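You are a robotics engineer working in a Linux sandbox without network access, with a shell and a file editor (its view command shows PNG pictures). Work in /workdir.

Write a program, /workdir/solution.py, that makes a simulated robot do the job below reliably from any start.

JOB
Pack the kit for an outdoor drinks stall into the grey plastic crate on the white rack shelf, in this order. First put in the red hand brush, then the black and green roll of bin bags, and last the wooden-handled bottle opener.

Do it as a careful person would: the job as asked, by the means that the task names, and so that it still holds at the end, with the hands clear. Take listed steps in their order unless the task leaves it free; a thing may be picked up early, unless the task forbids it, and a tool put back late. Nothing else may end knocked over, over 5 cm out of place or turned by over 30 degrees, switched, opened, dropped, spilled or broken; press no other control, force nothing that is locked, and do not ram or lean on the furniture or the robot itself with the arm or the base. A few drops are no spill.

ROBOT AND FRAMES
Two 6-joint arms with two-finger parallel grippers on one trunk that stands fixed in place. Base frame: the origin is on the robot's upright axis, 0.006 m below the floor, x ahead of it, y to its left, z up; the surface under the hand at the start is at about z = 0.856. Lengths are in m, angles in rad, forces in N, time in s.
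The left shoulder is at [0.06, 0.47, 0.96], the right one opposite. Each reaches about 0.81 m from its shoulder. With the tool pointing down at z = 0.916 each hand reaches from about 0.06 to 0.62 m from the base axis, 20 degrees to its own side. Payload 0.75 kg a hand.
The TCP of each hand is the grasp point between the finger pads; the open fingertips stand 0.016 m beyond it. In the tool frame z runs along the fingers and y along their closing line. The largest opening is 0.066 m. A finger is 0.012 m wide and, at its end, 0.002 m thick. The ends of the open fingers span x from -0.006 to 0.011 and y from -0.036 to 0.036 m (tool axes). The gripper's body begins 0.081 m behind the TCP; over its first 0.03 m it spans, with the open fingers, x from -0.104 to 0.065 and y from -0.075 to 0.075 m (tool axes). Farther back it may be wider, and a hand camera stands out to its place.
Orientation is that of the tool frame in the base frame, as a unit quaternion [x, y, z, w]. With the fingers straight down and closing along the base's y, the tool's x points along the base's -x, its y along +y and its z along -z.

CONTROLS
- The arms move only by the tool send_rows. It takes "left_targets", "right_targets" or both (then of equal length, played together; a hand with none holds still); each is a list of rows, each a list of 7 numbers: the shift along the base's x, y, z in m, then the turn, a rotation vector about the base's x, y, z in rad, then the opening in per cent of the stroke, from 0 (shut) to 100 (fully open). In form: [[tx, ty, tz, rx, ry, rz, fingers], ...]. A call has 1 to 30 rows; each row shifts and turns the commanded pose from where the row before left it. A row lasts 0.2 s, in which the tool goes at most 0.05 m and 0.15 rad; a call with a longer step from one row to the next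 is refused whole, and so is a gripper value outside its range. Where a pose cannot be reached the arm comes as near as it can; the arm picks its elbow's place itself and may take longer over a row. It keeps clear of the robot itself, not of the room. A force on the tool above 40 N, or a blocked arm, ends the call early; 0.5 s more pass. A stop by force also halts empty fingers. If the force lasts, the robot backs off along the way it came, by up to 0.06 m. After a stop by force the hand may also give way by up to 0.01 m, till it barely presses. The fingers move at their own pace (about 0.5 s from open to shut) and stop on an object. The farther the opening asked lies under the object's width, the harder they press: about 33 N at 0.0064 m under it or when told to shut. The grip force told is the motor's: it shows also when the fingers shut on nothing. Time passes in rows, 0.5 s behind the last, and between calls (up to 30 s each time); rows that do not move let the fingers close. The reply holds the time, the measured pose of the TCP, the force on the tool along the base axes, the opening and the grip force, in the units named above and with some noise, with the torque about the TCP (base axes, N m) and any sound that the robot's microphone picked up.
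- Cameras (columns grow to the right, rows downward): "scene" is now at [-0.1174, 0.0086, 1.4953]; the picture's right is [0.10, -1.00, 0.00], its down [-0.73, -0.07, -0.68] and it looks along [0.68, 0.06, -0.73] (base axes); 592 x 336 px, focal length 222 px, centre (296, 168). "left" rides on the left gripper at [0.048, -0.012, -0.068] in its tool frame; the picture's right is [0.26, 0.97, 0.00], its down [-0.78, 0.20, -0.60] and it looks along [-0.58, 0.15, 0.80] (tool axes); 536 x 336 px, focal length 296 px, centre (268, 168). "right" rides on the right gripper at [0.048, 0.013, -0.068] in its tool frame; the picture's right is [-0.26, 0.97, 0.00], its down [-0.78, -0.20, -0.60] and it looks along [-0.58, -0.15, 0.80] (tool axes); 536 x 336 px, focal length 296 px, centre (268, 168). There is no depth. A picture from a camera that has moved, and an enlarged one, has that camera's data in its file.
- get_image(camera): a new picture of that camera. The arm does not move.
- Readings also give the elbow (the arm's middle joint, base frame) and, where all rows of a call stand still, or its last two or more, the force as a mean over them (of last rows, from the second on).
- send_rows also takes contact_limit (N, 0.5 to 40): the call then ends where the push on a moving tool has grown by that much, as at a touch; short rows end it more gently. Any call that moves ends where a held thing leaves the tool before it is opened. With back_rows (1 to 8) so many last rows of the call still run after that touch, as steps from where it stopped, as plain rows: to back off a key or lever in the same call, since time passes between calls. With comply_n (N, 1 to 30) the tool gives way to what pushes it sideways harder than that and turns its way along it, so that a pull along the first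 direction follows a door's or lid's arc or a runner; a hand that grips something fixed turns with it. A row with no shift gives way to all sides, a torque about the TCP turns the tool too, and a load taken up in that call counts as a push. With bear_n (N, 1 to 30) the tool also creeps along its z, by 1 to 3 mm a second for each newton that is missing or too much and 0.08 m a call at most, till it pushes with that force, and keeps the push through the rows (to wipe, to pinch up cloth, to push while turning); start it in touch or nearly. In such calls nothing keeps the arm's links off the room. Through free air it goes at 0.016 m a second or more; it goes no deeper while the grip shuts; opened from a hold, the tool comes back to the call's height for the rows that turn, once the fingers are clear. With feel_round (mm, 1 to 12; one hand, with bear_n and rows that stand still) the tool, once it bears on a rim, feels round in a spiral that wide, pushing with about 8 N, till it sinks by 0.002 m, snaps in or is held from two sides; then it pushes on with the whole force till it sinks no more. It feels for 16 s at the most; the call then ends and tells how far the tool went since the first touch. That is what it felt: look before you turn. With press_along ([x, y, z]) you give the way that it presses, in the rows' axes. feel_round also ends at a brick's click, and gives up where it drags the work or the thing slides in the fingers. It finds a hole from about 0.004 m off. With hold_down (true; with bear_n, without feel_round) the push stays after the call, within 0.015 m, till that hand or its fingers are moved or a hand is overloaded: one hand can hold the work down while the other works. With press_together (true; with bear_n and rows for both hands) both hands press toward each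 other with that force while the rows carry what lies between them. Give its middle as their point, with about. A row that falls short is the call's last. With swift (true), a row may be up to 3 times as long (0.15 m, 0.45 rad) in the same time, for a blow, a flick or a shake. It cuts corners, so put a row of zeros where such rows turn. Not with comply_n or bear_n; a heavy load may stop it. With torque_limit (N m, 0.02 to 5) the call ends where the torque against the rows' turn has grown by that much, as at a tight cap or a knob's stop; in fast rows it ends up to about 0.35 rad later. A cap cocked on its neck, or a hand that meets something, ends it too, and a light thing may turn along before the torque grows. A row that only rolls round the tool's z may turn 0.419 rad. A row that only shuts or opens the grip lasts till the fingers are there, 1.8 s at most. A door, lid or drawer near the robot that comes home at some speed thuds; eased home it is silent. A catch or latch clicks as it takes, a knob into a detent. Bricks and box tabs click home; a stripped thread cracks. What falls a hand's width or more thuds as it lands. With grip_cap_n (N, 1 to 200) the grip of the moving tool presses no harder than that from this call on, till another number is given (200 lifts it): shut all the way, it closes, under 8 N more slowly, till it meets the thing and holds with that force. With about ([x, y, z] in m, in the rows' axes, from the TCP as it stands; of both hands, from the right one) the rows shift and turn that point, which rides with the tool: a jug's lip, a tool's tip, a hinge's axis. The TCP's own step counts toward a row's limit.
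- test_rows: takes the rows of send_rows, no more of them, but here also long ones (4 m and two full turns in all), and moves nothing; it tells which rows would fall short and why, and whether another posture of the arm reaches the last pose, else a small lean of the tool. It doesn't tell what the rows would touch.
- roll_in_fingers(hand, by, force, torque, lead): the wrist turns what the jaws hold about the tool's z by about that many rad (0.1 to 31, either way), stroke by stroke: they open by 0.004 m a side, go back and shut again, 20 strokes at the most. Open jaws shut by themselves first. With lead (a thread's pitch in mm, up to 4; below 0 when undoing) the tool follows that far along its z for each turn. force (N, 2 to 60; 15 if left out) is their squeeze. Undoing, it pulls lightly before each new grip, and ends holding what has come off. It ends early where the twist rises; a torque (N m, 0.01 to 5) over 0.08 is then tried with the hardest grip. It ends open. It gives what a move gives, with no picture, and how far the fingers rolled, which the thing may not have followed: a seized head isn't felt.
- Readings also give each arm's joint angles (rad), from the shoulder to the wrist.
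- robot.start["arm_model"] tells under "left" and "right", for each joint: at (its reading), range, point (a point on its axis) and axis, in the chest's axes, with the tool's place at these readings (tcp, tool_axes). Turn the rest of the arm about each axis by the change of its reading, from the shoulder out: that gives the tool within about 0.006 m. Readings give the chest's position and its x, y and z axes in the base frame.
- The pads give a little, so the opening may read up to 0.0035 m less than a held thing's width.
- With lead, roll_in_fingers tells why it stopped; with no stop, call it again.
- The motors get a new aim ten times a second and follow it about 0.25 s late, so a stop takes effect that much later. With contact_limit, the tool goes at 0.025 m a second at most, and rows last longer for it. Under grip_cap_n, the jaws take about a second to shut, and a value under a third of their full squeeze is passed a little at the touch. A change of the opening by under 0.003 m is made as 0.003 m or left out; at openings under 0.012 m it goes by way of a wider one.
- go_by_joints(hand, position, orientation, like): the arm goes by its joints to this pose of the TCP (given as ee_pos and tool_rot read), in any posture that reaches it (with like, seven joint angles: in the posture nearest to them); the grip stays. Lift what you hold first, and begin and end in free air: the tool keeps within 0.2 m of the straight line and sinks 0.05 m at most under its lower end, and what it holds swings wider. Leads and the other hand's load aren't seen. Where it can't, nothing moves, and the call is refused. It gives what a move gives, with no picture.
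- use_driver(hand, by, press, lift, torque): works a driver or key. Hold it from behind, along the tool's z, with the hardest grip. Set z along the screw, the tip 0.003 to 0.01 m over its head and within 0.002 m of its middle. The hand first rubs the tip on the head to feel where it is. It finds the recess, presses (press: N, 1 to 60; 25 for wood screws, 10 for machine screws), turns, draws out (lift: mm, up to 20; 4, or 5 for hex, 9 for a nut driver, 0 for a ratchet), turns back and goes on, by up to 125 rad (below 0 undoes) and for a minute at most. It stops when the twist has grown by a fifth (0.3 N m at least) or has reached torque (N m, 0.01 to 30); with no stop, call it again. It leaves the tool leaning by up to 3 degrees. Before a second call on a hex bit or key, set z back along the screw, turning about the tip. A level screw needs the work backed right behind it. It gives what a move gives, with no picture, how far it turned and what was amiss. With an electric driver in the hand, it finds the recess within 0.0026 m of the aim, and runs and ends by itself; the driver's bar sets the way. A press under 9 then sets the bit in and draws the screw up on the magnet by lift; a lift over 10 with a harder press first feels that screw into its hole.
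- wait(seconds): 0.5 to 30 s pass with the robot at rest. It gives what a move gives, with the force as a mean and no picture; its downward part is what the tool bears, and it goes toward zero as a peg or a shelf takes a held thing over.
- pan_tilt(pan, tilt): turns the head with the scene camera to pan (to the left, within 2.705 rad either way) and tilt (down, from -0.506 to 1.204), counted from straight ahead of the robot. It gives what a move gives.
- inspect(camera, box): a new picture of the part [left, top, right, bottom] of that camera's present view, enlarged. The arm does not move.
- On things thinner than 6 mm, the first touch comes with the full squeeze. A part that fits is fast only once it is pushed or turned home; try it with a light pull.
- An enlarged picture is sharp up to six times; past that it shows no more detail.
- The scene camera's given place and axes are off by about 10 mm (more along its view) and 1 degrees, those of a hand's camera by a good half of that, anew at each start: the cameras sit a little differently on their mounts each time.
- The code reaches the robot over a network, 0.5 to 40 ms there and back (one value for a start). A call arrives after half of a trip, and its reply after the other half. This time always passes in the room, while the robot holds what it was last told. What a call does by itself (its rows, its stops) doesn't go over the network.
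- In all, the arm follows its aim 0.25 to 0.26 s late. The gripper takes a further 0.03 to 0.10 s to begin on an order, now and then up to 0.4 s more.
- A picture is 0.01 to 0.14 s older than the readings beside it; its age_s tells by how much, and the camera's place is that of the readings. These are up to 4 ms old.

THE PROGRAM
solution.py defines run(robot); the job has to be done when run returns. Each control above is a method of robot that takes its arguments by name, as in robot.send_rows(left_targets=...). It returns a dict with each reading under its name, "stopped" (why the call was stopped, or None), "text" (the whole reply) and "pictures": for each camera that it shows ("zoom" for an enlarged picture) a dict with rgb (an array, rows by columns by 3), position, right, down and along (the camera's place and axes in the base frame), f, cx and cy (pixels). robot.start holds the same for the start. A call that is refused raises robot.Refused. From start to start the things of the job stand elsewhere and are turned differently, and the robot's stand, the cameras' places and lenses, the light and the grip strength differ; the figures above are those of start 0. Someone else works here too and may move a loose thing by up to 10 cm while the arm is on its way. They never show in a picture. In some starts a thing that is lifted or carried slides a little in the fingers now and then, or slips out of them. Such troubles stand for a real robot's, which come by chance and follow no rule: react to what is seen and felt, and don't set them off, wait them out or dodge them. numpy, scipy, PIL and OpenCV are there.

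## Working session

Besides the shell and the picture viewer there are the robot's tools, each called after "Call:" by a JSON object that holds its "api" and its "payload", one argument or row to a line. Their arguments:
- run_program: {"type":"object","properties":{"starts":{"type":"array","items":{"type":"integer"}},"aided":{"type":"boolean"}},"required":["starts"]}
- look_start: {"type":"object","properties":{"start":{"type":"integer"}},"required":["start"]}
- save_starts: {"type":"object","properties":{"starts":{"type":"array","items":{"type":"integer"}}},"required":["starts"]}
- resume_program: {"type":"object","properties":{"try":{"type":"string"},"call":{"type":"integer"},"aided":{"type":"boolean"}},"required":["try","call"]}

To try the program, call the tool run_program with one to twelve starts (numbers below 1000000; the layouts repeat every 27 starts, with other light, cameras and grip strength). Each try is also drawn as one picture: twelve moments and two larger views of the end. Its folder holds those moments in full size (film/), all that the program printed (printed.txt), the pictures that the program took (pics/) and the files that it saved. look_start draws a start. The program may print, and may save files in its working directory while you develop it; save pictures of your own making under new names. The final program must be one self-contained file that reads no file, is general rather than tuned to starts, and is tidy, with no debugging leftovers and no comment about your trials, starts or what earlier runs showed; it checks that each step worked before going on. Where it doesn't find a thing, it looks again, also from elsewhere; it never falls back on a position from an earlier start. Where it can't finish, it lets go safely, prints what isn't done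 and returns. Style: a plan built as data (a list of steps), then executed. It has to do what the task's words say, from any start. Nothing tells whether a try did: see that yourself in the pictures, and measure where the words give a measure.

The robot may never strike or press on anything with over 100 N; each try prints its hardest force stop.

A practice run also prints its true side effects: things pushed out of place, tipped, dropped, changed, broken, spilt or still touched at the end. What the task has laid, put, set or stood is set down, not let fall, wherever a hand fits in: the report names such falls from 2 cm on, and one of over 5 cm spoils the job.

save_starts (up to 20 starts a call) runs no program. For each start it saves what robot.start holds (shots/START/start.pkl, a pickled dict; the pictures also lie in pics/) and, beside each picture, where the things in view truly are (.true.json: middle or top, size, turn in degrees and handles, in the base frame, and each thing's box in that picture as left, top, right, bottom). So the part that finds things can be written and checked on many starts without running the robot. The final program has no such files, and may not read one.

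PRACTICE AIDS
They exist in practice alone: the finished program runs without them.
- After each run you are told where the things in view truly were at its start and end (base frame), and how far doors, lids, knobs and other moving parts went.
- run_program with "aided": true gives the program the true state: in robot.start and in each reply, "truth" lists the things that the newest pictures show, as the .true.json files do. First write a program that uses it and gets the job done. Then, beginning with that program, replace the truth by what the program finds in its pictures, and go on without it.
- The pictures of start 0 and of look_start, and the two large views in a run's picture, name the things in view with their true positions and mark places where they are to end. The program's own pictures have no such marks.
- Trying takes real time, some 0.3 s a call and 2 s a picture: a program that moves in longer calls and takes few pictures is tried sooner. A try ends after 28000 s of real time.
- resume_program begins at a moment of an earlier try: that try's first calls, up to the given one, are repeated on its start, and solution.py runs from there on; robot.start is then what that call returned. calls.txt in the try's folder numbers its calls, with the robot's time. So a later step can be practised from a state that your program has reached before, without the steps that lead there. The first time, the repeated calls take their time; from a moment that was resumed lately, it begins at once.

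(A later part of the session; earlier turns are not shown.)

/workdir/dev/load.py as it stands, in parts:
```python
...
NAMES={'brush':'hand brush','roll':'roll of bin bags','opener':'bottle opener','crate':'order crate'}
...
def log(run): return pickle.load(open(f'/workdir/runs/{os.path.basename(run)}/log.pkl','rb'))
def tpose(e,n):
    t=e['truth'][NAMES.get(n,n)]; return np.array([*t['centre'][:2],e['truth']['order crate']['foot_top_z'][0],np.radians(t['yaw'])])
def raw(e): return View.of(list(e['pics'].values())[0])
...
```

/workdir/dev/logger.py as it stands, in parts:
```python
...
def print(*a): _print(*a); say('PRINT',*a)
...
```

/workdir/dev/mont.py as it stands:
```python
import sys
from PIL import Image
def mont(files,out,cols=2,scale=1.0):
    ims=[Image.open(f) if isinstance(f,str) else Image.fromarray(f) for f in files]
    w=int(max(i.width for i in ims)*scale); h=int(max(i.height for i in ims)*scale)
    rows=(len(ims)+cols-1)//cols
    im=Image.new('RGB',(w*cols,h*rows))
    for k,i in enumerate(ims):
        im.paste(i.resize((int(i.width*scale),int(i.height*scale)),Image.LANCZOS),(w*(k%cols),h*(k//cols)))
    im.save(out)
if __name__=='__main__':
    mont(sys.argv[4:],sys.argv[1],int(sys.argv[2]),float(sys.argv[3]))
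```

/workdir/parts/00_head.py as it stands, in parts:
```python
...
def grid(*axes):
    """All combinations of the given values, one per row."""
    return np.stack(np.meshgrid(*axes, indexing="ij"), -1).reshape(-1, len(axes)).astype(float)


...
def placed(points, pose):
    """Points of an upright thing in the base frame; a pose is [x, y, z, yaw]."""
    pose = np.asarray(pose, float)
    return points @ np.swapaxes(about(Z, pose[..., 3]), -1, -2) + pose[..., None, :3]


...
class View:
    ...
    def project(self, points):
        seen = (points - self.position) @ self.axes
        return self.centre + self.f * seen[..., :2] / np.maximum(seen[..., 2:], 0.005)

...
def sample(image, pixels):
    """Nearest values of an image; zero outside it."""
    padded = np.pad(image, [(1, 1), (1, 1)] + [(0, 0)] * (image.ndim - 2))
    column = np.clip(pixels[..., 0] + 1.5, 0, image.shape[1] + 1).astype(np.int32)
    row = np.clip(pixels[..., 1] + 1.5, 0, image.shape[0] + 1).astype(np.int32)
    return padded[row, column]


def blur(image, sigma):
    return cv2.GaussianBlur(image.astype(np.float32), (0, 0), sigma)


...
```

Call:
{"api": "run_program", "payload": {
  "starts": [54,55,57,58,59,63,66,73,74],
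  "aided": true
}}

```text
start 54: the program ran to its end; ended at 336 s after 209 calls; force stops 0; side effects: none; picture: runs/012_start54/film.png
truly, at the start (base frame, m): hand brush middle [0.264, 0.177, 0.895], turned -43.0 degrees; order crate middle [0.596, 0.104, 0.941], turned 94.0 degrees; roll of bin bags middle [0.533, -0.225, 0.883], turned 177.0 degrees; bottle opener middle [0.318, -0.023, 0.863], turned 176.0 degrees; right curtain middle [0.516, 0.534, 1.215], slid to 0.6446 (shut 0.0, open 0.806); bean packet middle [0.522, 0.401, 0.916], turned -89.0 degrees; ring pull middle [0.634, -0.59, 1.02], turned to -0.0 degrees (shut 0.0, open 85.0); ring pull middle [0.612, -0.688, 1.02], turned to -0.0 degrees (shut 0.0, open 85.0); wheat beer can middle [0.635, -0.591, 0.94], turned -101.0 degrees; wheat beer can middle [0.613, -0.688, 0.94], turned -109.0 degrees
truly, at the end (base frame, m): hand brush middle [0.603, 0.062, 0.886], turned 62.0 degrees; order crate middle [0.592, 0.106, 0.941], turned 94.0 degrees; roll of bin bags middle [0.575, 0.242, 0.895], turned 3.0 degrees; bottle opener middle [0.536, 0.112, 0.875], turned -134.0 degrees; right curtain middle [0.516, 0.534, 1.215], slid to 0.6446 (shut 0.0, open 0.806); bean packet middle [0.522, 0.401, 0.916], turned -89.0 degrees; ring pull middle [0.634, -0.59, 1.02], turned to -0.0 degrees (shut 0.0, open 85.0)
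truly, parts that move: right curtain slides from 0 (shut) to 806 (open) mm: 644.6 at the start, 644.6 to 644.6 on the way, 644.6 at the end; ring pull turns from 0 (shut) to 85 (open) degrees: -0 at the start, -0 to -0 on the way, -0 at the end; ring pull turns from 0 (shut) to 85 (open) degrees: -0 at the start, -0 to -0 on the way, -0 at the end; ring pull turns from 0 (shut) to 85 (open) degrees: -0 at the start, -0 to -0 on the way, -0 at the end
Looking again: stopped in row 10 (left hand): the held thing left the tool; the commanded pose is now the measured one
The brush, the bin bags and the opener are in the crate.

start 55: the program ran to its end; ended at 353 s after 227 calls; force stops 1, the hardest at 40 N; side effects: none; picture: runs/012_start55/film.png
truly, at the start (base frame, m): hand brush middle [0.249, 0.245, 0.881], turned -57.0 degrees; order crate middle [0.601, 0.066, 0.928], turned -27.0 degrees; roll of bin bags middle [0.484, -0.403, 0.869], turned 90.0 degrees; bottle opener middle [0.294, -0.233, 0.85], turned -159.0 degrees; right curtain middle [0.515, 0.51, 1.202], slid to 0.6446 (shut 0.0, open 0.806); bean packet middle [0.512, 0.377, 0.903], turned -93.0 degrees
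truly, at the end (base frame, m): hand brush middle [0.63, 0.036, 0.873], turned 178.0 degrees; order crate middle [0.6, 0.068, 0.928], turned -27.0 degrees; roll of bin bags middle [0.579, 0.168, 0.879], turned -29.0 degrees; bottle opener middle [0.526, 0.116, 0.862], turned 167.0 degrees; right curtain middle [0.515, 0.51, 1.202], slid to 0.6446 (shut 0.0, open 0.806); bean packet middle [0.512, 0.377, 0.903], turned -93.0 degrees; ring pull middle [0.555, -0.62, 1.006], turned to -0.0 degrees (shut 0.0, open 85.0); wheat beer can middle [0.556, -0.62, 0.926], turned -105.0 degrees
truly, parts that move: right curtain slides from 0 (shut) to 806 (open) mm: 644.6 at the start, 644.6 to 644.6 on the way, 644.6 at the end; ring pull turns from 0 (shut) to 85 (open) degrees: -0 at the start, -0 to -0 on the way, -0 at the end; ring pull turns from 0 (shut) to 85 (open) degrees: -0 at the start, -0 to -0 on the way, -0 at the end; ring pull turns from 0 (shut) to 85 (open) degrees: -0 at the start, -0 to -0 on the way, -0 at the end; ring pull turns from 0 (shut) to 85 (open) degrees: -0 at the start, -0 to -0 on the way, -0 at the end; ring pull turns from 0 (shut) to 85 (open) degrees: -0 at the start, -0 to -0 on the way, -0 at the end; ring pull turns from 0 (shut) to 85 (open) degrees: -0 at the start, -0 to -0 on the way, -0 at the end
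Looking again: stopped in row 8 (left hand): the held thing left the tool; the commanded pose is now the measured one
The brush, the bin bags and the opener are in the crate.

start 57: the program ran to its end; ended at 312 s after 194 calls; force stops 1, the hardest at 40 N; side effects: none; picture: runs/012_start57/film.png
truly, at the start (base frame, m): hand brush middle [0.336, 0.253, 0.895], turned -115.0 degrees; order crate middle [0.631, 0.14, 0.941], turned -86.0 degrees; roll of bin bags middle [0.531, -0.237, 0.883], turned 126.0 degrees; bottle opener middle [0.315, -0.05, 0.863], turned -30.0 degrees; ring pull middle [0.577, -0.524, 1.02], turned to -0.0 degrees (shut 0.0, open 85.0); ring pull middle [0.544, -0.619, 1.02], turned to -0.0 degrees (shut 0.0, open 85.0); right curtain middle [0.587, 0.606, 1.215], slid to 0.6446 (shut 0.0, open 0.806); wheat beer can middle [0.578, -0.525, 0.94], turned -108.0 degrees; wheat beer can middle [0.545, -0.619, 0.94], turned -116.0 degrees; bean packet middle [0.578, 0.473, 0.916], turned -96.0 degrees; crown cap middle [0.693, -0.485, 1.13], turned -82.0 degrees; ring pull middle [0.478, -0.721, 0.888], turned to -0.0 degrees (shut 0.0, open 85.0); ring pull middle [0.601, -0.591, 0.891], turned to -0.0 degrees (shut 0.0, open 85.0); crown cap middle [0.708, -0.621, 1.13], turned -104.0 degrees; beer bottle middle [0.693, -0.485, 0.994], turned -82.0 degrees
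truly, at the end (base frame, m): hand brush middle [0.708, 0.166, 0.886], turned 89.0 degrees; order crate middle [0.631, 0.14, 0.941], turned -86.0 degrees; roll of bin bags middle [0.581, 0.129, 0.893], turned -58.0 degrees; bottle opener middle [0.611, 0.23, 0.875], turned 121.0 degrees; ring pull middle [0.544, -0.619, 1.02], turned to -0.0 degrees (shut 0.0, open 85.0); ring pull middle [0.577, -0.524, 1.02], turned to -0.0 degrees (shut 0.0, open 85.0); wheat beer can middle [0.545, -0.619, 0.94], turned -116.0 degrees; wheat beer can middle [0.578, -0.525, 0.94], turned -108.0 degrees; right curtain middle [0.587, 0.606, 1.215], slid to 0.6446 (shut 0.0, open 0.806); bean packet middle [0.578, 0.473, 0.916], turned -96.0 degrees; ring pull middle [0.478, -0.721, 0.888], turned to -0.0 degrees (shut 0.0, open 85.0)
truly, parts that move: ring pull turns from 0 (shut) to 85 (open) degrees: -0 at the start, -0 to -0 on the way, -0 at the end; ring pull turns from 0 (shut) to 85 (open) degrees: -0 at the start, -0 to -0 on the way, -0 at the end; right curtain slides from 0 (shut) to 806 (open) mm: 644.6 at the start, 644.6 to 644.6 on the way, 644.6 at the end; ring pull turns from 0 (shut) to 85 (open) degrees: -0 at the start, -0 to -0 on the way, -0 at the end; ring pull turns from 0 (shut) to 85 (open) degrees: -0 at the start, -0 to -0 on the way, -0 at the end; ring pull turns from 0 (shut) to 85 (open) degrees: -0 at the start, -0 to -0 on the way, -0 at the end
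Looking again: the roll of bin bags is not where it was seen
The brush, the bin bags and the opener are in the crate.

start 58: the program ran to its end; ended at 345 s after 202 calls; force stops 1, the hardest at 40 N; side effects: bin bags on the floor; bin bags was dropped, not set down; roll of bin bags was let fall 84 cm into its place; picture: runs/012_start58/film.png
truly, at the start (base frame, m): hand brush middle [0.278, 0.153, 0.879], turned -79.0 degrees; order crate middle [0.555, 0.052, 0.925], turned 14.0 degrees; roll of bin bags middle [0.426, -0.332, 0.867], turned 104.0 degrees; bottle opener middle [0.314, -0.106, 0.847], turned -85.0 degrees; right curtain middle [0.461, 0.528, 1.199], slid to 0.6446 (shut 0.0, open 0.806); bean packet middle [0.478, 0.396, 0.9], turned -85.0 degrees
truly, at the end (base frame, m): hand brush middle [0.55, -0.033, 0.87], turned -179.0 degrees; order crate middle [0.55, 0.039, 0.925], turned 15.0 degrees; bottle opener middle [0.314, -0.106, 0.847], turned -85.0 degrees; right curtain middle [0.461, 0.528, 1.199], slid to 0.6446 (shut 0.0, open 0.806); bean packet middle [0.478, 0.396, 0.9], turned -85.0 degrees
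truly, parts that move: right curtain slides from 0 (shut) to 806 (open) mm: 644.6 at the start, 644.6 to 644.6 on the way, 644.6 at the end; ring pull turns from 0 (shut) to 85 (open) degrees: -0 at the start, -0 to -0 on the way, -0 at the end; ring pull turns from 0 (shut) to 85 (open) degrees: -0 at the start, -0 to -0 on the way, -0 at the end; ring pull turns from 0 (shut) to 85 (open) degrees: -0 at the start, -0 to -0 on the way, -0 at the end
Looking again: the roll of bin bags is not in the fingers
Looking again: the roll of bin bags is not in the fingers
Looking again: the roll of bin bags is not in the fingers
Looking again: the roll of bin bags is not in the fingers
Looking again: the roll of bin bags is not in the fingers
Looking again: the roll of bin bags is not in the fingers
Looking again: the roll of bin bags is not in the fingers
Stopped: the roll of bin bags is still outside the crate. Not done: put the roll of bin bags into the crate; put the bottle opener into the crate; leave the crate in its place

start 59: the program ran to its end; ended at 290 s after 184 calls; force stops 0; side effects: none; picture: runs/012_start59/film.png
truly, at the start (base frame, m): hand brush middle [0.232, 0.142, 0.88], turned -90.0 degrees; order crate middle [0.53, 0.065, 0.927], turned 27.0 degrees; roll of bin bags middle [0.455, -0.344, 0.868], turned 131.0 degrees; bottle opener middle [0.227, -0.173, 0.848], turned 112.0 degrees; right curtain middle [0.445, 0.496, 1.201], slid to 0.6446 (shut 0.0, open 0.806); bean packet middle [0.451, 0.363, 0.902], turned -90.0 degrees
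truly, at the end (base frame, m): hand brush middle [0.546, 0.017, 0.872], turned -158.0 degrees; order crate middle [0.531, 0.064, 0.927], turned 28.0 degrees; roll of bin bags middle [0.552, 0.133, 0.88], turned -4.0 degrees; bottle opener middle [0.459, 0.088, 0.86], turned -4.0 degrees; right curtain middle [0.445, 0.496, 1.201], slid to 0.6446 (shut 0.0, open 0.806); bean packet middle [0.451, 0.363, 0.902], turned -90.0 degrees; ring pull middle [0.557, -0.629, 1.005], turned to -0.0 degrees (shut 0.0, open 85.0); wheat beer can middle [0.558, -0.629, 0.925], turned -102.0 degrees
truly, parts that move: right curtain slides from 0 (shut) to 806 (open) mm: 644.6 at the start, 644.6 to 644.6 on the way, 644.6 at the end; ring pull turns from 0 (shut) to 85 (open) degrees: -0 at the start, -0 to -0 on the way, -0 at the end; ring pull turns from 0 (shut) to 85 (open) degrees: -0 at the start, -0 to -0 on the way, -0 at the end; ring pull turns from 0 (shut) to 85 (open) degrees: -0 at the start, -0 to -0 on the way, -0 at the end; ring pull turns from 0 (shut) to 85 (open) degrees: -0 at the start, -0 to -0 on the way, -0 at the end
The brush, the bin bags and the opener are in the crate.

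start 63: the program ran to its end; ended at 318 s after 203 calls; force stops 0; side effects: none; picture: runs/012_start63/film.png
truly, at the start (base frame, m): hand brush middle [0.305, 0.157, 0.891], turned 57.0 degrees; order crate middle [0.656, 0.098, 0.937], turned 169.0 degrees; roll of bin bags middle [0.5, -0.196, 0.878], turned -169.0 degrees; bottle opener middle [0.315, -0.204, 0.859], turned -71.0 degrees; right curtain middle [0.457, 0.529, 1.211], slid to 0.6446 (shut 0.0, open 0.806); bean packet middle [0.476, 0.396, 0.912], turned -84.0 degrees; bean packet middle [0.476, 0.396, 0.767], turned -78.0 degrees
truly, at the end (base frame, m): hand brush middle [0.679, 0.08, 0.882], turned -161.0 degrees; order crate middle [0.655, 0.098, 0.937], turned 169.0 degrees; roll of bin bags middle [0.607, 0.206, 0.889], turned -16.0 degrees; bottle opener middle [0.561, 0.129, 0.871], turned 179.0 degrees; right curtain middle [0.457, 0.529, 1.211], slid to 0.6446 (shut 0.0, open 0.806); bean packet middle [0.476, 0.396, 0.912], turned -84.0 degrees
truly, parts that move: right curtain slides from 0 (shut) to 806 (open) mm: 644.6 at the start, 644.6 to 644.6 on the way, 644.6 at the end; ring pull turns from 0 (shut) to 85 (open) degrees: -0 at the start, -0 to -0 on the way, -0 at the end
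Looking again: the roll of bin bags is not where it was seen
The brush, the bin bags and the opener are in the crate.

start 66: the program ran to its end; ended at 365 s after 225 calls; force stops 1, the hardest at 40 N; side effects: none; picture: runs/012_start66/film.png
truly, at the start (base frame, m): hand brush middle [0.425, 0.229, 0.884], turned 87.0 degrees; order crate middle [0.699, 0.171, 0.93], turned -18.0 degrees; roll of bin bags middle [0.444, -0.305, 0.872], turned -118.0 degrees; bottle opener middle [0.394, -0.124, 0.852], turned 179.0 degrees; right curtain middle [0.611, 0.589, 1.204], slid to 0.6446 (shut 0.0, open 0.806); ring pull middle [0.638, -0.542, 1.009], turned to -0.0 degrees (shut 0.0, open 85.0); ring pull middle [0.609, -0.637, 1.009], turned to -0.0 degrees (shut 0.0, open 85.0); bean packet middle [0.606, 0.455, 0.905], turned -94.0 degrees; wheat beer can middle [0.639, -0.542, 0.929], turned -106.0 degrees; wheat beer can middle [0.61, -0.637, 0.929], turned -114.0 degrees
truly, at the end (base frame, m): hand brush middle [0.721, 0.154, 0.875], turned -158.0 degrees; order crate middle [0.697, 0.175, 0.93], turned -15.0 degrees; roll of bin bags middle [0.66, 0.273, 0.884], turned 165.0 degrees; bottle opener middle [0.62, 0.21, 0.864], turned -179.0 degrees; right curtain middle [0.611, 0.589, 1.204], slid to 0.6446 (shut 0.0, open 0.806); ring pull middle [0.609, -0.637, 1.009], turned to -0.0 degrees (shut 0.0, open 85.0); ring pull middle [0.638, -0.542, 1.009], turned to -0.0 degrees (shut 0.0, open 85.0)
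truly, parts that move: right curtain slides from 0 (shut) to 806 (open) mm: 644.6 at the start, 644.6 to 644.6 on the way, 644.6 at the end; ring pull turns from 0 (shut) to 85 (open) degrees: -0 at the start, -0 to -0 on the way, -0 at the end; ring pull turns from 0 (shut) to 85 (open) degrees: -0 at the start, -0 to -0 on the way, -0 at the end; ring pull turns from 0 (shut) to 85 (open) degrees: -0 at the start, -0 to -0 on the way, -0 at the end; ring pull turns from 0 (shut) to 85 (open) degrees: -0 at the start, -0 to -0 on the way, -0 at the end
Looking again: stopped in row 5 (right hand): the force on the tool passed its limit at 40 N (the readings are from after the stop); the commanded pose is now the measured one
The brush, the bin bags and the opener are in the crate.

start 73: the program ran to its end; ended at 288 s after 184 calls; force stops 0; side effects: none; picture: runs/012_start73/film.png
truly, at the start (base frame, m): hand brush middle [0.357, 0.172, 0.895], turned -53.0 degrees; order crate middle [0.647, 0.164, 0.941], turned 96.0 degrees; roll of bin bags middle [0.672, -0.241, 0.883], turned 92.0 degrees; bottle opener middle [0.415, -0.107, 0.864], turned 70.0 degrees; right curtain middle [0.567, 0.578, 1.215], slid to 0.6446 (shut 0.0, open 0.806); bean packet middle [0.579, 0.445, 0.916], turned -87.0 degrees
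truly, at the end (base frame, m): hand brush middle [0.657, 0.136, 0.886], turned 67.0 degrees; order crate middle [0.647, 0.164, 0.941], turned 96.0 degrees; roll of bin bags middle [0.625, 0.295, 0.893], turned 7.0 degrees; bottle opener middle [0.591, 0.186, 0.876], turned -115.0 degrees; right curtain middle [0.567, 0.578, 1.215], slid to 0.6446 (shut 0.0, open 0.806); bean packet middle [0.579, 0.445, 0.916], turned -87.0 degrees
truly, parts that move: right curtain slides from 0 (shut) to 806 (open) mm: 644.6 at the start, 644.6 to 644.6 on the way, 644.6 at the end; ring pull turns from 0 (shut) to 85 (open) degrees: -0 at the start, -0 to -0 on the way, -0 at the end; ring pull turns from 0 (shut) to 85 (open) degrees: -0 at the start, -0 to -0 on the way, -0 at the end; ring pull turns from 0 (shut) to 85 (open) degrees: -0 at the start, -0 to -0 on the way, -0 at the end; ring pull turns from 0 (shut) to 85 (open) degrees: -0 at the start, -0 to -0 on the way, -0 at the end
The brush, the bin bags and the opener are in the crate.

start 74: the program ran to its end; ended at 453 s after 281 calls; force stops 1, the hardest at 47 N; side effects: none; picture: runs/012_start74/film.png
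truly, at the start (base frame, m): hand brush middle [0.259, 0.122, 0.886], turned 80.0 degrees; order crate middle [0.608, 0.076, 0.932], turned 13.0 degrees; roll of bin bags middle [0.474, -0.393, 0.873], turned 34.0 degrees; bottle opener middle [0.298, -0.246, 0.853], turned 110.0 degrees; right curtain middle [0.497, 0.514, 1.206], slid to 0.6446 (shut 0.0, open 0.806); bean packet middle [0.498, 0.381, 0.907], turned -91.0 degrees
truly, at the end (base frame, m): hand brush middle [0.604, -0.013, 0.877], turned -166.0 degrees; order crate middle [0.608, 0.076, 0.932], turned 13.0 degrees; roll of bin bags middle [0.607, 0.119, 0.885], turned -20.0 degrees; bottle opener middle [0.5, 0.082, 0.865], turned 146.0 degrees; right curtain middle [0.497, 0.514, 1.206], slid to 0.6446 (shut 0.0, open 0.806); bean packet middle [0.498, 0.381, 0.907], turned -91.0 degrees; ring pull middle [0.573, -0.614, 1.01], turned to -0.0 degrees (shut 0.0, open 85.0); wheat beer can middle [0.574, -0.614, 0.93], turned -103.0 degrees
truly, parts that move: right curtain slides from 0 (shut) to 806 (open) mm: 644.6 at the start, 644.6 to 644.6 on the way, 644.6 at the end; ring pull turns from 0 (shut) to 85 (open) degrees: -0 at the start, -0 to -0 on the way, -0 at the end; ring pull turns from 0 (shut) to 85 (open) degrees: -0 at the start, -0 to -0 on the way, -0 at the end; ring pull turns from 0 (shut) to 85 (open) degrees: -0 at the start, -0 to -0 on the way, -0 at the end; ring pull turns from 0 (shut) to 85 (open) degrees: -0 at the start, -0 to -0 on the way, -0 at the end
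Looking again: the roll of bin bags is not where it was seen
Looking again: stopped in row 9 (right hand): the held thing left the tool; the commanded pose is now the measured one
Looking again: stopped in row 5 (right hand): the held thing left the tool; the commanded pose is now the measured one
Looking again: stopped in row 3 (right hand): the force on the tool passed its limit at 47 N (the readings are from after the stop); the commanded pose is now the measured one
Looking again: stopped in row 5 (left hand): the held thing left the tool; the commanded pose is now the measured one
Looking again: stopped in row 7 (left hand): the held thing left the tool; the commanded pose is now the measured one
The brush, the bin bags and the opener are in the crate.
```

```bash
cd /workdir; cat > dev/brief.py <<'E'
import sys,re
for f in sys.argv[1:]:
    print('==',f.split('/')[1],end=' ')
    for l in open(f+'/out.txt'):
        l=l.rstrip(); w=l.split()
        if not w: continue
        if l.startswith('t='): print('\n',re.sub(r' exp.*','',l).replace('roll of bin bags','roll').replace('hand brush','brush').replace('bottle opener','opener').replace('cost ','c').replace('pitch ','p').replace('lean ','l'),end=' |')
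        elif w[0]=='touch': i=w.index('str'); print(' T'+w[i-1],end='')
        elif w[0] in('lifted','down'): print(' '+w[0][0]+(':t%s,f%s'%(w[6],w[8][1:-1]) if len(w)>8 else '')+',w'+w[-1][1:-1],end='')
        elif w[0]=='rest': print(' '+' '.join(w[:7])+(' '+' '.join(w[7:]) if max(abs(int(x.strip('[]'))) for x in w[8:10])>3 else ''),end='')
        elif 'are in the crate' in l: print('\n OK',end='')
        else: print(' {'+l.strip()[:200]+'}',end='')
    print()
E
python dev/brief.py runs/012*
```

```text
== 012_start54  {crate err [-1 2 1] -0.5 sup 0.59}
 t=16 brush left crate c0/26 p-10 l0.00 -0.55 | l:t1,f43,w35 T-1 d:t38,f-5,w33 rest [-14 -2 18] -2 tilt 90
 t=76 roll right relay c0/21 p-30 l0.00 0.00 | l:t6,f36,w49 T-5 d:t14,f-4,w46 rest [-4 0 27] -1 tilt 2
 t=129 roll left crate c0/19 p20 l0.00 0.45 | {STOPPED t=147 stopped in row 10 (left hand): the held thing left the tool; the comma [('[325 122 933]', '0.461', array([ 3. , -1.9,  1.2]))]} {PRINT Looking again: stopped in row 10 (left hand): the held thing left the tool; the commanded pose is now the measured one} d:t2,f-1,w0
 t=158 roll left crate c0/19 p20 l0.00 0.45 | l:t3,f41,w46 T-6 d:t26,f3,w46 rest [-0 -1 27] -1 tilt 2
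 t=214 opener right relay c0/10 p0 l0.00 0.00 | T2 l:t2,f35,w20 T2 d:t2,f0,w20 rest [5 -3 7] -4 tilt 0
 t=272 opener left crate c0/7 p-10 l0.00 0.15 | T7 l:t2,f34,w20 T-0 d:t10,f10,w20 rest [12 -1 7] -3 tilt 0 crate [-4 2 0 0]
 OK
== 012_start55  {crate err [-5 -2 5] -0.6 sup 0.65}
 t=18 brush left crate c0/26 p-20 l0.00 0.55 | l:t4,f33,w36 {STOPPED t=48 stopped in row 3 (left hand): the force on the tool passed its limit a [('[593 71 1101]', '0.586', array([-28.7,  19. , -15.3]))]} T-14 d:t35,f-33,w36 rest [-6 8 18] -5 tilt 90
 t=89 roll right relay c0/20 p-10 l0.00 0.00 | l:t3,f39,w49 T-12 d:t1,f-1,w46 rest [-6 -0 26] -2 tilt 2
 t=146 roll left crate c0/17 p20 l0.00 0.60 | l:t1,f36,w49 T0 d:t32,f3,w49 rest [-6 -9 24] -2 tilt 56
 t=199 opener right relay c0/12 p0 l0.00 0.00 | T-1 l:t2,f38,w22 T-1 d:t1,f0,w22 rest [4 -1 7] -2 tilt 0
 t=254 opener left crate c0/9 p-20 l0.00 0.00 | T-0 {STOPPED t=282 stopped in row 8 (left hand): the held thing left the tool; the comman [('[287 -100 896]', '0.560', array([-2.4,  3.8, -1.4]))]} {PRINT Looking again: stopped in row 8 (left hand): the held thing left the tool; the commanded pose is now the measured one} d:t0,f0,w0
 t=291 opener left crate c0/9 p-20 l0.00 0.00 | T-0 l:t1,f39,w22 T0 d:t1,f11,w22 rest [-1 -0 7] -1 tilt 0
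 OK
== 012_start57  {crate err [-1 -0 1] -0.1 sup 0.67}
 t=16 brush left crate c0/25 p-10 l0.00 -0.65 | l:t1,f42,w36 {STOPPED t=48 stopped in row 4 (left hand): the force on the tool passed its limit a [('[697 200 1145]', '0.587', array([-26.7,  11.4, -15.3]))]} T10 d:t37,f0,w36 rest [1 1 18] -5 tilt 90
 t=76 roll right relay c0/17 p-30 l0.00 0.00 | {MOVED [65 48 0 -227]} {PRINT Looking again: the roll of bin bags is not where it was seen}
 t=87 roll right relay c2/19 p30 l-0.30 0.00 | l:t85,f38,w53 T4 d:t102,f-5,w53 rest [0 -11 25] -0 tilt 105
 t=137 roll left crate c0/15 p30 l0.00 -0.30 | l:t105,f28,w53 T-1 d:t85,f10,w53 rest [-3 1 25] -2 tilt 85
 t=190 opener right relay c0/8 p0 l0.00 0.00 | T0 l:t1,f43,w20 T0 d:t2,f0,w20 rest [-12 2 7] -1 tilt 0
 t=251 opener left crate c1/9 p-20 l0.00 0.00 | T1 l:t1,f39,w20 T1 d:t1,f12,w20 rest [-2 -6 7] -3 tilt 0
 OK
== 012_start58  {crate err [-1 -1 2] -0.2 sup 0.53}
 t=18 brush left crate c5/26 p-10 l0.45 0.65 | l:t1,f35,w37 {STOPPED t=48 stopped in row 3 (left hand): the force on the tool passed its limit a [('[535 11 1100]', '0.586', array([-19.2,  16.9, -11.6]))]} T20 d:t9,f6,w36 rest [19 -2 18] -15 tilt 90
 t=73 roll right relay c0/19 p0 l0.00 0.30 | l:t6,f42,w48 T-3 d:t25,f-6,w46 {TEXT heard: thud, thud} rest [-42 121 -825] 111 tilt 103 {SLIDE [-11 -28 0] 0.1 right [555 52 840 244]} {CRATE MOVED [-5 -13 0 17]} {slid [-5 -13 0] [550 39 840 262]}
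 t=157 roll left crate c5/18 p-30 l-0.30 -0.30 | {PRINT Looking again: the roll of bin bags is not in the fingers} d:t56,f-862,w0
 t=185 roll left crate c5/18 p-30 l-0.30 -0.30 | {PRINT Looking again: the roll of bin bags is not in the fingers} d:t56,f-862,w0
 t=212 roll left crate c5/18 p-30 l-0.30 -0.30 | {PRINT Looking again: the roll of bin bags is not in the fingers} d:t56,f-862,w0
 t=238 roll left crate c5/18 p-30 l-0.30 -0.30 | {PRINT Looking again: the roll of bin bags is not in the fingers} d:t56,f-862,w0
 t=265 roll left crate c5/18 p-30 l-0.30 -0.30 | {PRINT Looking again: the roll of bin bags is not in the fingers} d:t56,f-862,w0
 t=292 roll left crate c5/18 p-30 l-0.30 -0.30 | {PRINT Looking again: the roll of bin bags is not in the fingers} d:t56,f-862,w0
 t=318 roll left crate c5/18 p-30 l-0.30 -0.30 | {PRINT Looking again: the roll of bin bags is not in the fingers} d:t56,f-862,w0 {PRINT Stopped: the roll of bin bags is still outside the crate. Not done: put the roll of bin bags into the crate; put the bottle opener into the crate; leave the crate in its place}
== 012_start59  {crate err [-2 6 -3] 1.0 sup 0.57}
 t=18 brush left crate c3/18 p0 l0.45 0.65 | l:t1,f32,w37 T25 d:t9,f9,w36 rest [-2 -31 18] -5 tilt 90
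 t=72 roll right relay c0/21 p20 l0.00 0.15 | l:t2,f39,w50 T-0 d:t3,f-2,w49 rest [9 -2 26] -4 tilt 2
 t=122 roll left crate c1/18 p20 l0.15 0.30 | l:t8,f38,w47 T-4 d:t2,f11,w47 rest [0 2 26] -1 tilt 2
 t=173 opener right relay c0/9 p0 l0.00 0.00 | T-2 l:t3,f42,w19 T-3 d:t1,f-1,w19 rest [9 -0 6] -6 tilt 0
 t=233 opener left crate c0/7 p10 l0.00 0.30 | T3 l:t1,f36,w19 T-2 d:t19,f8,w19 rest [5 6 6] -1 tilt 0
 OK
== 012_start63  {crate err [-9 1 7] -0.1 sup 0.69}
 t=16 brush left crate c0/39 p-20 l0.00 0.55 | l:t0,f40,w36 T-4 d:t34,f-11,w36 rest [-4 6 18] 0 tilt 90
 t=78 roll right relay c0/29 p0 l0.00 0.00 | l:t3,f43,w47 T-12 d:t2,f-1,w45 rest [4 2 26] 2 tilt 2
 t=134 roll left crate c0/26 p20 l0.00 0.45 | {MOVED [10 76 0 -35]} {PRINT Looking again: the roll of bin bags is not where it was seen}
 t=147 roll left crate c0/26 p20 l0.00 0.45 | l:t106,f34,w53 T1 d:t131,f1,w53 rest [1 7 25] -5 tilt 118
 t=196 opener right relay c0/11 p0 l0.00 0.00 | T-0 l:t3,f37,w21 T-0 d:t1,f-1,w21 rest [-10 1 7] 2 tilt 0
 t=257 opener left crate c1/11 p-20 l0.00 0.15 | T1 l:t2,f35,w22 T0 d:t8,f11,w21 rest [-1 -2 7] -5 tilt 0
 OK
== 012_start66  {crate err [-5 -0 4] -0.3 sup 0.68}
 t=17 brush left crate c1/34 p-20 l-0.15 0.55 | l:t2,f39,w35 T5 d:t35,f-4,w35 rest [-2 7 18] 5 tilt 90 {SLIDE [-55 23 0] 0.0 left [699 171 845 -314]} {CRATE MOVED [-48 20 0 17]} {slid [-48 20 0] [651 191 845 -297]}
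 t=95 roll right relay c0/18 p-20 l0.00 0.00 | {STOPPED t=108 stopped in row 5 (right hand): the force on the tool passed its limit  [('[457 -307 911]', '0.386', array([-0.3,  0.8,  0.4]))]} {PRINT Looking again: stopped in row 5 (right hand): the force on the tool passed its limit at 40 N (the readings are from after the stop); the commanded pose is now the measured one}
 t=115 roll right relay c0/18 p-20 l0.00 0.00 | l:t2,f39,w49 T-6 d:t2,f-1,w49 rest [1 -7 27] 0 tilt 2
 t=176 roll left crate c0/15 p-20 l0.00 -0.45 | l:t3,f40,w48 T-3 d:t25,f4,w46 rest [-0 -5 27] 0 tilt 2
 t=230 opener right relay c0/9 p0 l0.00 0.00 | T-1 l:t0,f43,w19 T0 d:t1,f0,w19 rest [4 1 7] -1 tilt 0
 t=284 opener left crate c0/6 p-20 l0.00 -0.15 | T7 l:t1,f33,w19 T0 d:t9,f9,w19 rest [-8 -0 7] 1 tilt 0 {SLIDE [48 -20 -0] 0.0 left [651 191 845 -297]} {CRATE MOVED [46 -16 0 35]} {slid [-2 4 0] [697 175 845 -262]}
 OK
== 012_start73  {crate err [0 1 1] 0.0 sup 0.55}
 t=17 brush left crate c0/37 p-10 l0.00 -0.55 | l:t4,f39,w36 T8 d:t37,f-29,w36 rest [4 -6 18] 1 tilt 90
 t=72 roll right relay c3/35 p30 l-0.30 0.00 | l:t0,f24,w49 T3 d:t13,f-3,w49 rest [-1 10 27] 2 tilt 2
 t=122 roll left crate c0/30 p20 l0.00 0.45 | l:t2,f44,w49 T-2 d:t31,f4,w49 rest [-8 -8 25] 1 tilt 56
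 t=170 opener right relay c0/20 p-10 l0.00 0.00 | T1 l:t2,f40,w21 T4 d:t4,f0,w21 rest [-5 4 8] 6 tilt 0
 t=228 opener left crate c0/17 p0 l0.00 0.15 | T2 l:t1,f40,w21 T2 d:t7,f11,w21 rest [4 -2 8] -1 tilt 0
 OK
== 012_start74  {crate err [-2 -2 1] 0.3 sup 0.56}
 t=18 brush left crate c0/39 p-10 l0.00 0.65 | l:t0,f43,w36 T5 d:t39,f-1,w36 rest [4 6 18] 1 tilt 90
 t=78 roll right relay c0/17 p0 l0.00 0.00 | {MOVED [63 -6 0 -87]} {PRINT Looking again: the roll of bin bags is not where it was seen}
 t=88 roll right relay c0/17 p0 l0.00 0.00 | {STOPPED t=104 stopped in row 9 (right hand): the held thing left the tool; the comma [('[221 391 1157]', '0.435', array([1.1, 0.9, 1.5])), ('[539 -398 921]', '0.509', array([10.3,  1.5,  4.2]))]} {PRINT Looking again: stopped in row 9 (right hand): the held thing left the tool; the commanded pose is now the measured one} d:t2,f-1,w0
 t=113 roll right relay c0/17 p0 l0.00 0.00 | l:t3,f36,w49 {STOPPED t=131 stopped in row 5 (right hand): the held thing left the tool; the comma [('[221 391 1157]', '0.435', array([ 1.1, -0.4,  2. ])), ('[521 -398 968]', '0.509', array([-17.5,  -1.7,  -2. ]))]} {PRINT Looking again: stopped in row 5 (right hand): the held thing left the tool; the commanded pose is now the measured one} d:t4,f-2,w0
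 t=140 roll right relay c0/17 p0 l0.00 0.00 | l:t2,f37,w49 T-11 d:t2,f-1,w46 rest [-9 4 26] 0 tilt 2
 t=193 roll left crate c0/15 p30 l0.00 0.30 | l:t5,f38,w50 T4 d:t19,f7,w50 rest [-2 1 26] -3 tilt 2
 t=242 opener right relay c0/7 p0 l0.00 0.00 | {STOPPED t=262 stopped in row 3 (right hand): the force on the tool passed its limit  [('[304 -259 864]', '0.337', array([-3.5, -1.4,  1.2]))]} {PRINT Looking again: stopped in row 3 (right hand): the force on the tool passed its limit at 47 N (the readings are from after the stop); the commanded pose is now the measured one}
 t=267 opener right relay c0/7 p0 l0.00 0.00 | T0 l:t3,f41,w19 T0 d:t3,f-1,w19 rest [3 -0 6] 0 tilt 0
 t=319 opener left crate c1/6 p-20 l0.00 0.00 | T-0 l:t0,f47,w19 {STOPPED t=348 stopped in row 5 (left hand): the held thing left the tool; the comman [('[332 -95 978]', '0.585', array([-9. , 20.2, -6.8]))]} {PRINT Looking again: stopped in row 5 (left hand): the held thing left the tool; the commanded pose is now the measured one} d:t0,f0,w0
 t=358 opener left crate c2/8 p-20 l-0.15 0.00 | T1 l:t7,f40,w19 {STOPPED t=386 stopped in row 7 (left hand): the held thing left the tool; the comman [('[340 -104 996]', '0.584', array([ 1.3, -2.6,  3.5]))]} {PRINT Looking again: stopped in row 7 (left hand): the held thing left the tool; the commanded pose is now the measured one} d:t0,f0,w0
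 t=395 opener left crate c2/8 p-20 l-0.15 0.00 | T1 l:t8,f40,w19 T4 d:t0,f12,w19 rest [3 3 6] -2 tilt 0
 OK
```

```bash
cd /workdir; export OMP_NUM_THREADS=1 OPENBLAS_NUM_THREADS=1; sed -n 8,14p runs/012_start58/out.txt; python - <<'E'
import sys; sys.path.insert(0,'dev')
from load import *
L=log('012_start58'); ims=[]
i=[i for i,e in enumerate(L) if e['tag'].startswith('confirm roll')][0]
for e in (L[i-3],L[i-1],L[i],L[i+2]): ims.append(raw(e).rgb); print(e['tag'],e['room']['edge'])
mont(ims,'pics/a.png',2,.9)
E
```

```text
t=73 roll of bin bags right relay cost 0/19 pitch 0 lean 0.00 0.30 exp [0 0 3] from [426 -332 840 1815] to [260 90 840 5105]
   lifted rel [-0 0 0] tilt 6 foot [42] w [48]
  touch 24 18 14 11 6 3 -0 -1 -2 -3 -3 str 0.560 err [-1 -0 -3]
   down rel [-3 1 -3] tilt 25 foot [-6] w [46]
  TEXT heard: thud, thud
  rest [-42 121 -825] 111 tilt 103 crate [0 0 0 0]
SLIDE [-11 -28 0] 0.1 right [555 52 840 244]
locate roll of bin bags [0.996 0.09  0.226]
close_up roll of bin bags [0.996 0.09  0.226]
confirm roll of bin bags [0.996 0.09  0.226]
locate roll of bin bags [0.996 0.09  0.226]
```

View /workdir/pics/a.png

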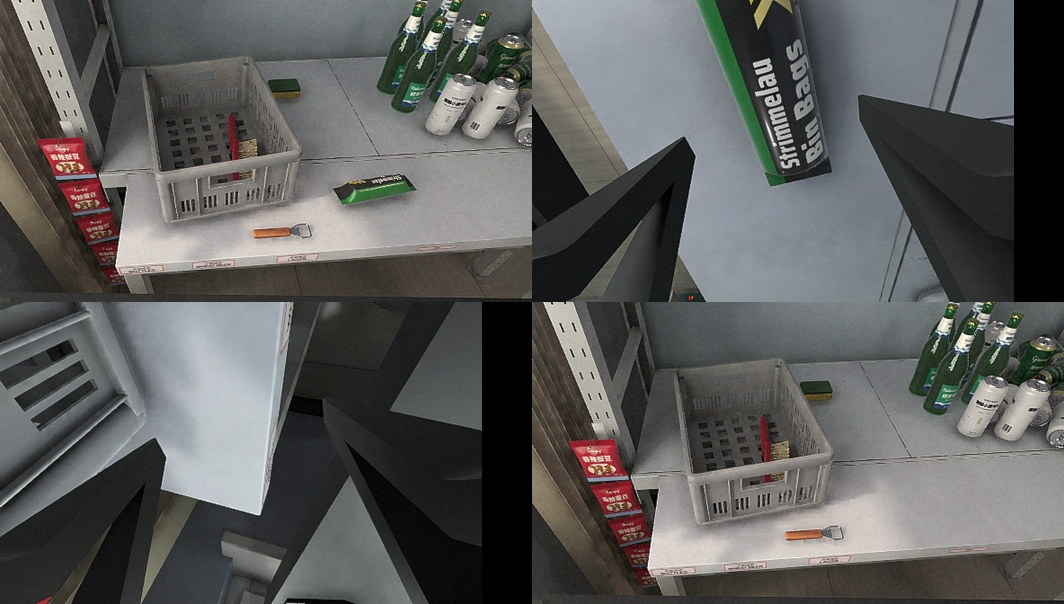

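```bash
cd /workdir; export OMP_NUM_THREADS=1 OPENBLAS_NUM_THREADS=1; cat > dev/t11.py <<'E'
from load import *
ims=[]
P={'brush':grid(np.linspace(0.01,.11,12),[-.008,0,.008],[.066]),'opener':grid(np.linspace(-.055,0,12),[-.004,0,.004],[.012]),'roll':grid(np.linspace(-.07,.07,30),[-.015,-.01,0,.01,.015],[.045])}
for run in sorted(glob.glob('runs/01[12]*')):
    L=log(run); o=[]
    for n in P:
        es=[e for e in L if e['tag']=='locate '+NAMES[n]]
        if len(es)<2: continue
        for e in (es[1],[e for e in L if e['tag']=='close_up '+NAMES[n]][-1]):
            v=raw(e); rgb=blur(v.rgb,1)+8; lum=rgb.min(2); w=np.median(rgb[lum>=np.percentile(lum,65)],0)
            c=sample(rgb,v.project(placed(P[n],tpose(e,n)))); c=c[c[:,0]>0]/w
            if len(c): l=np.log(c); o.append('%4.2f %4.2f %4.2f'%(np.median(l[:,0]-l[:,1]),np.median(l[:,1]-l[:,2]),np.percentile(c.max(1),40)))
            if n!='brush': ims.append(cv2.resize(v.rgb,(222,130),interpolation=cv2.INTER_AREA))
    print(run[-2:],' | '.join(o))
mont(ims,'pics/a.png',8,.85)
E
python dev/t11.py
```

```text
13 1.33 0.01 1.20 | 1.11 0.14 1.01 | 0.33 0.40 0.66 | 0.23 0.27 0.69 | -0.00 0.02 0.38 | 0.02 0.03 0.39
22 -0.01 0.00 1.06 | 1.14 -0.12 1.15 | -0.01 0.00 0.88 | 0.44 0.31 0.66 | 0.02 0.01 0.72 | 0.03 0.01 0.86
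24 1.32 -0.03 1.33 | 1.27 0.18 1.26 | 0.39 0.48 0.70 | 0.35 0.57 0.81 | -0.04 0.07 0.53 | 0.03 0.03 0.49
54 1.02 0.49 1.12 | 1.16 0.72 0.88 | 0.35 0.42 0.53 | 0.34 0.56 0.68 | -0.00 0.03 0.48 | 0.01 0.06 0.53
55 0.12 0.01 1.76 | 1.17 -0.04 1.22 | 0.31 0.43 0.56 | 0.33 0.32 0.48 | -0.01 0.00 0.34 | 0.03 0.05 0.45
57 1.22 0.61 1.09 | 1.04 0.31 1.37 | 0.41 0.57 0.71 | 0.40 0.61 0.85 | 0.00 -0.01 0.60 | -0.53 0.42 0.64
58 1.13 -0.22 1.09 | 1.14 -0.21 1.06 | -0.44 0.48 0.66 | 0.00 0.00 1.19
59 1.26 -0.43 1.21 | 1.25 -0.22 1.11 | 0.38 0.27 0.73 | 0.43 0.61 0.87 | -0.27 0.24 0.66 | 0.00 0.03 0.37
63 0.05 0.25 0.53 | 0.82 0.17 0.86 | 0.36 0.63 0.75 | 0.34 0.41 0.62 | -0.01 0.05 0.29 | -0.51 0.54 0.52
66 0.27 0.00 0.64 | 1.10 -0.09 0.92 | 0.31 0.38 0.72 | 0.33 0.34 0.58 | -0.00 0.02 0.61 | 0.01 0.05 0.66
73 1.26 -0.19 1.11 | 1.34 -0.03 1.05 | 0.00 -0.01 0.68 | 0.33 0.48 0.61 | -0.61 0.56 0.79 | -0.01 0.01 1.12
74 1.24 0.11 1.04 | 1.19 -0.11 1.10 | 0.07 0.04 0.76 | 0.36 0.27 0.72 | 0.01 0.01 0.88 | 0.00 -0.05 0.74
```

View /workdir/pics/a.png

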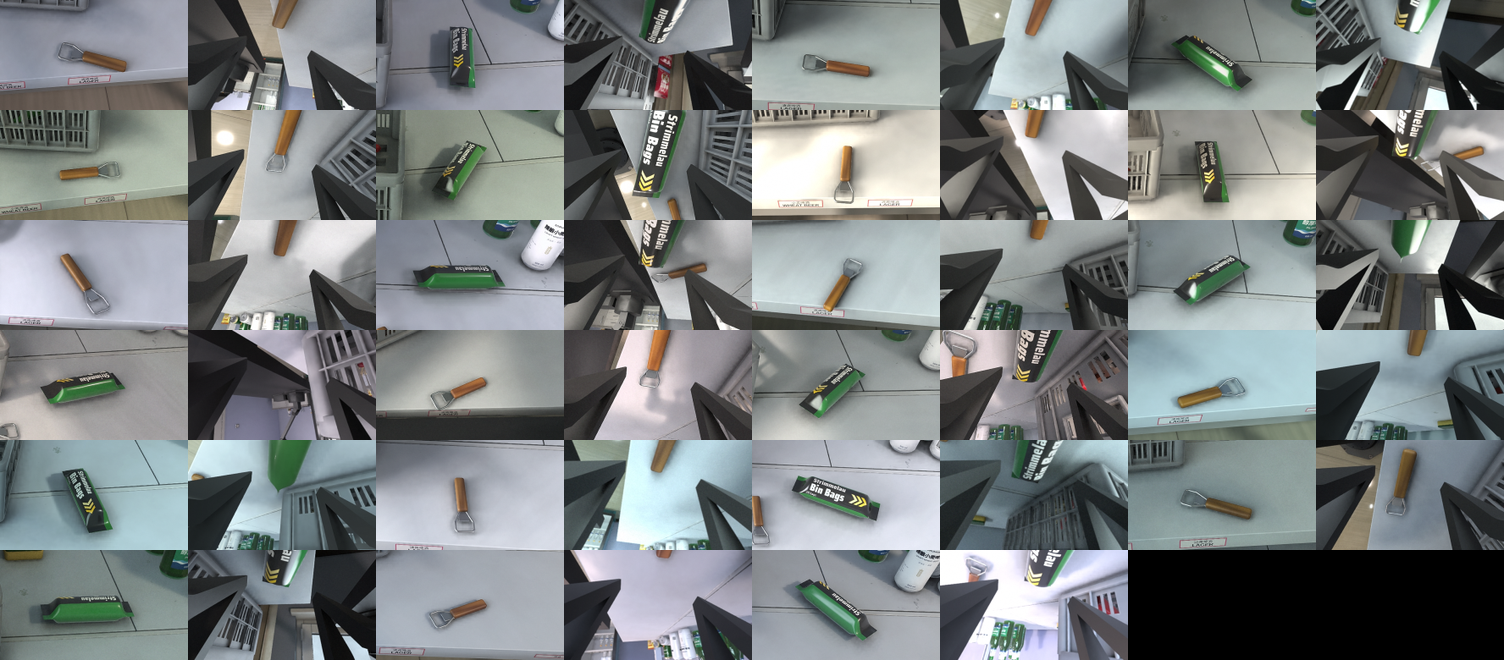

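```bash
cd /workdir; export OMP_NUM_THREADS=1 OPENBLAS_NUM_THREADS=1; python - <<'E'
import sys; sys.path.insert(0,'dev')
from load import *
L=log('012_start73'); ims=[]
for h in ('left','right'):
    es=[e for e in L if h in e['pics']]
    mx=np.max([raw(e).rgb/np.percentile(raw(e).rgb,90) for e in es if e['tag'].startswith('close')],0)
    for im in (np.uint8(255*np.clip(mx,0,1)**.7),raw(es[0]).rgb.copy()):
        for x in range(0,536,50): cv2.line(im,(x,0),(x,5),(255,0,0)); cv2.line(im,(x,330),(x,335),(255,0,0))
        for y in range(0,336,50): cv2.line(im,(0,y),(5,y),(255,0,0)); cv2.line(im,(530,y),(535,y),(255,0,0))
        ims.append(im)
mont([ims[0],ims[2],ims[1],ims[3]],'pics/a.png',2,1)
E
```

```text
(no output)
```

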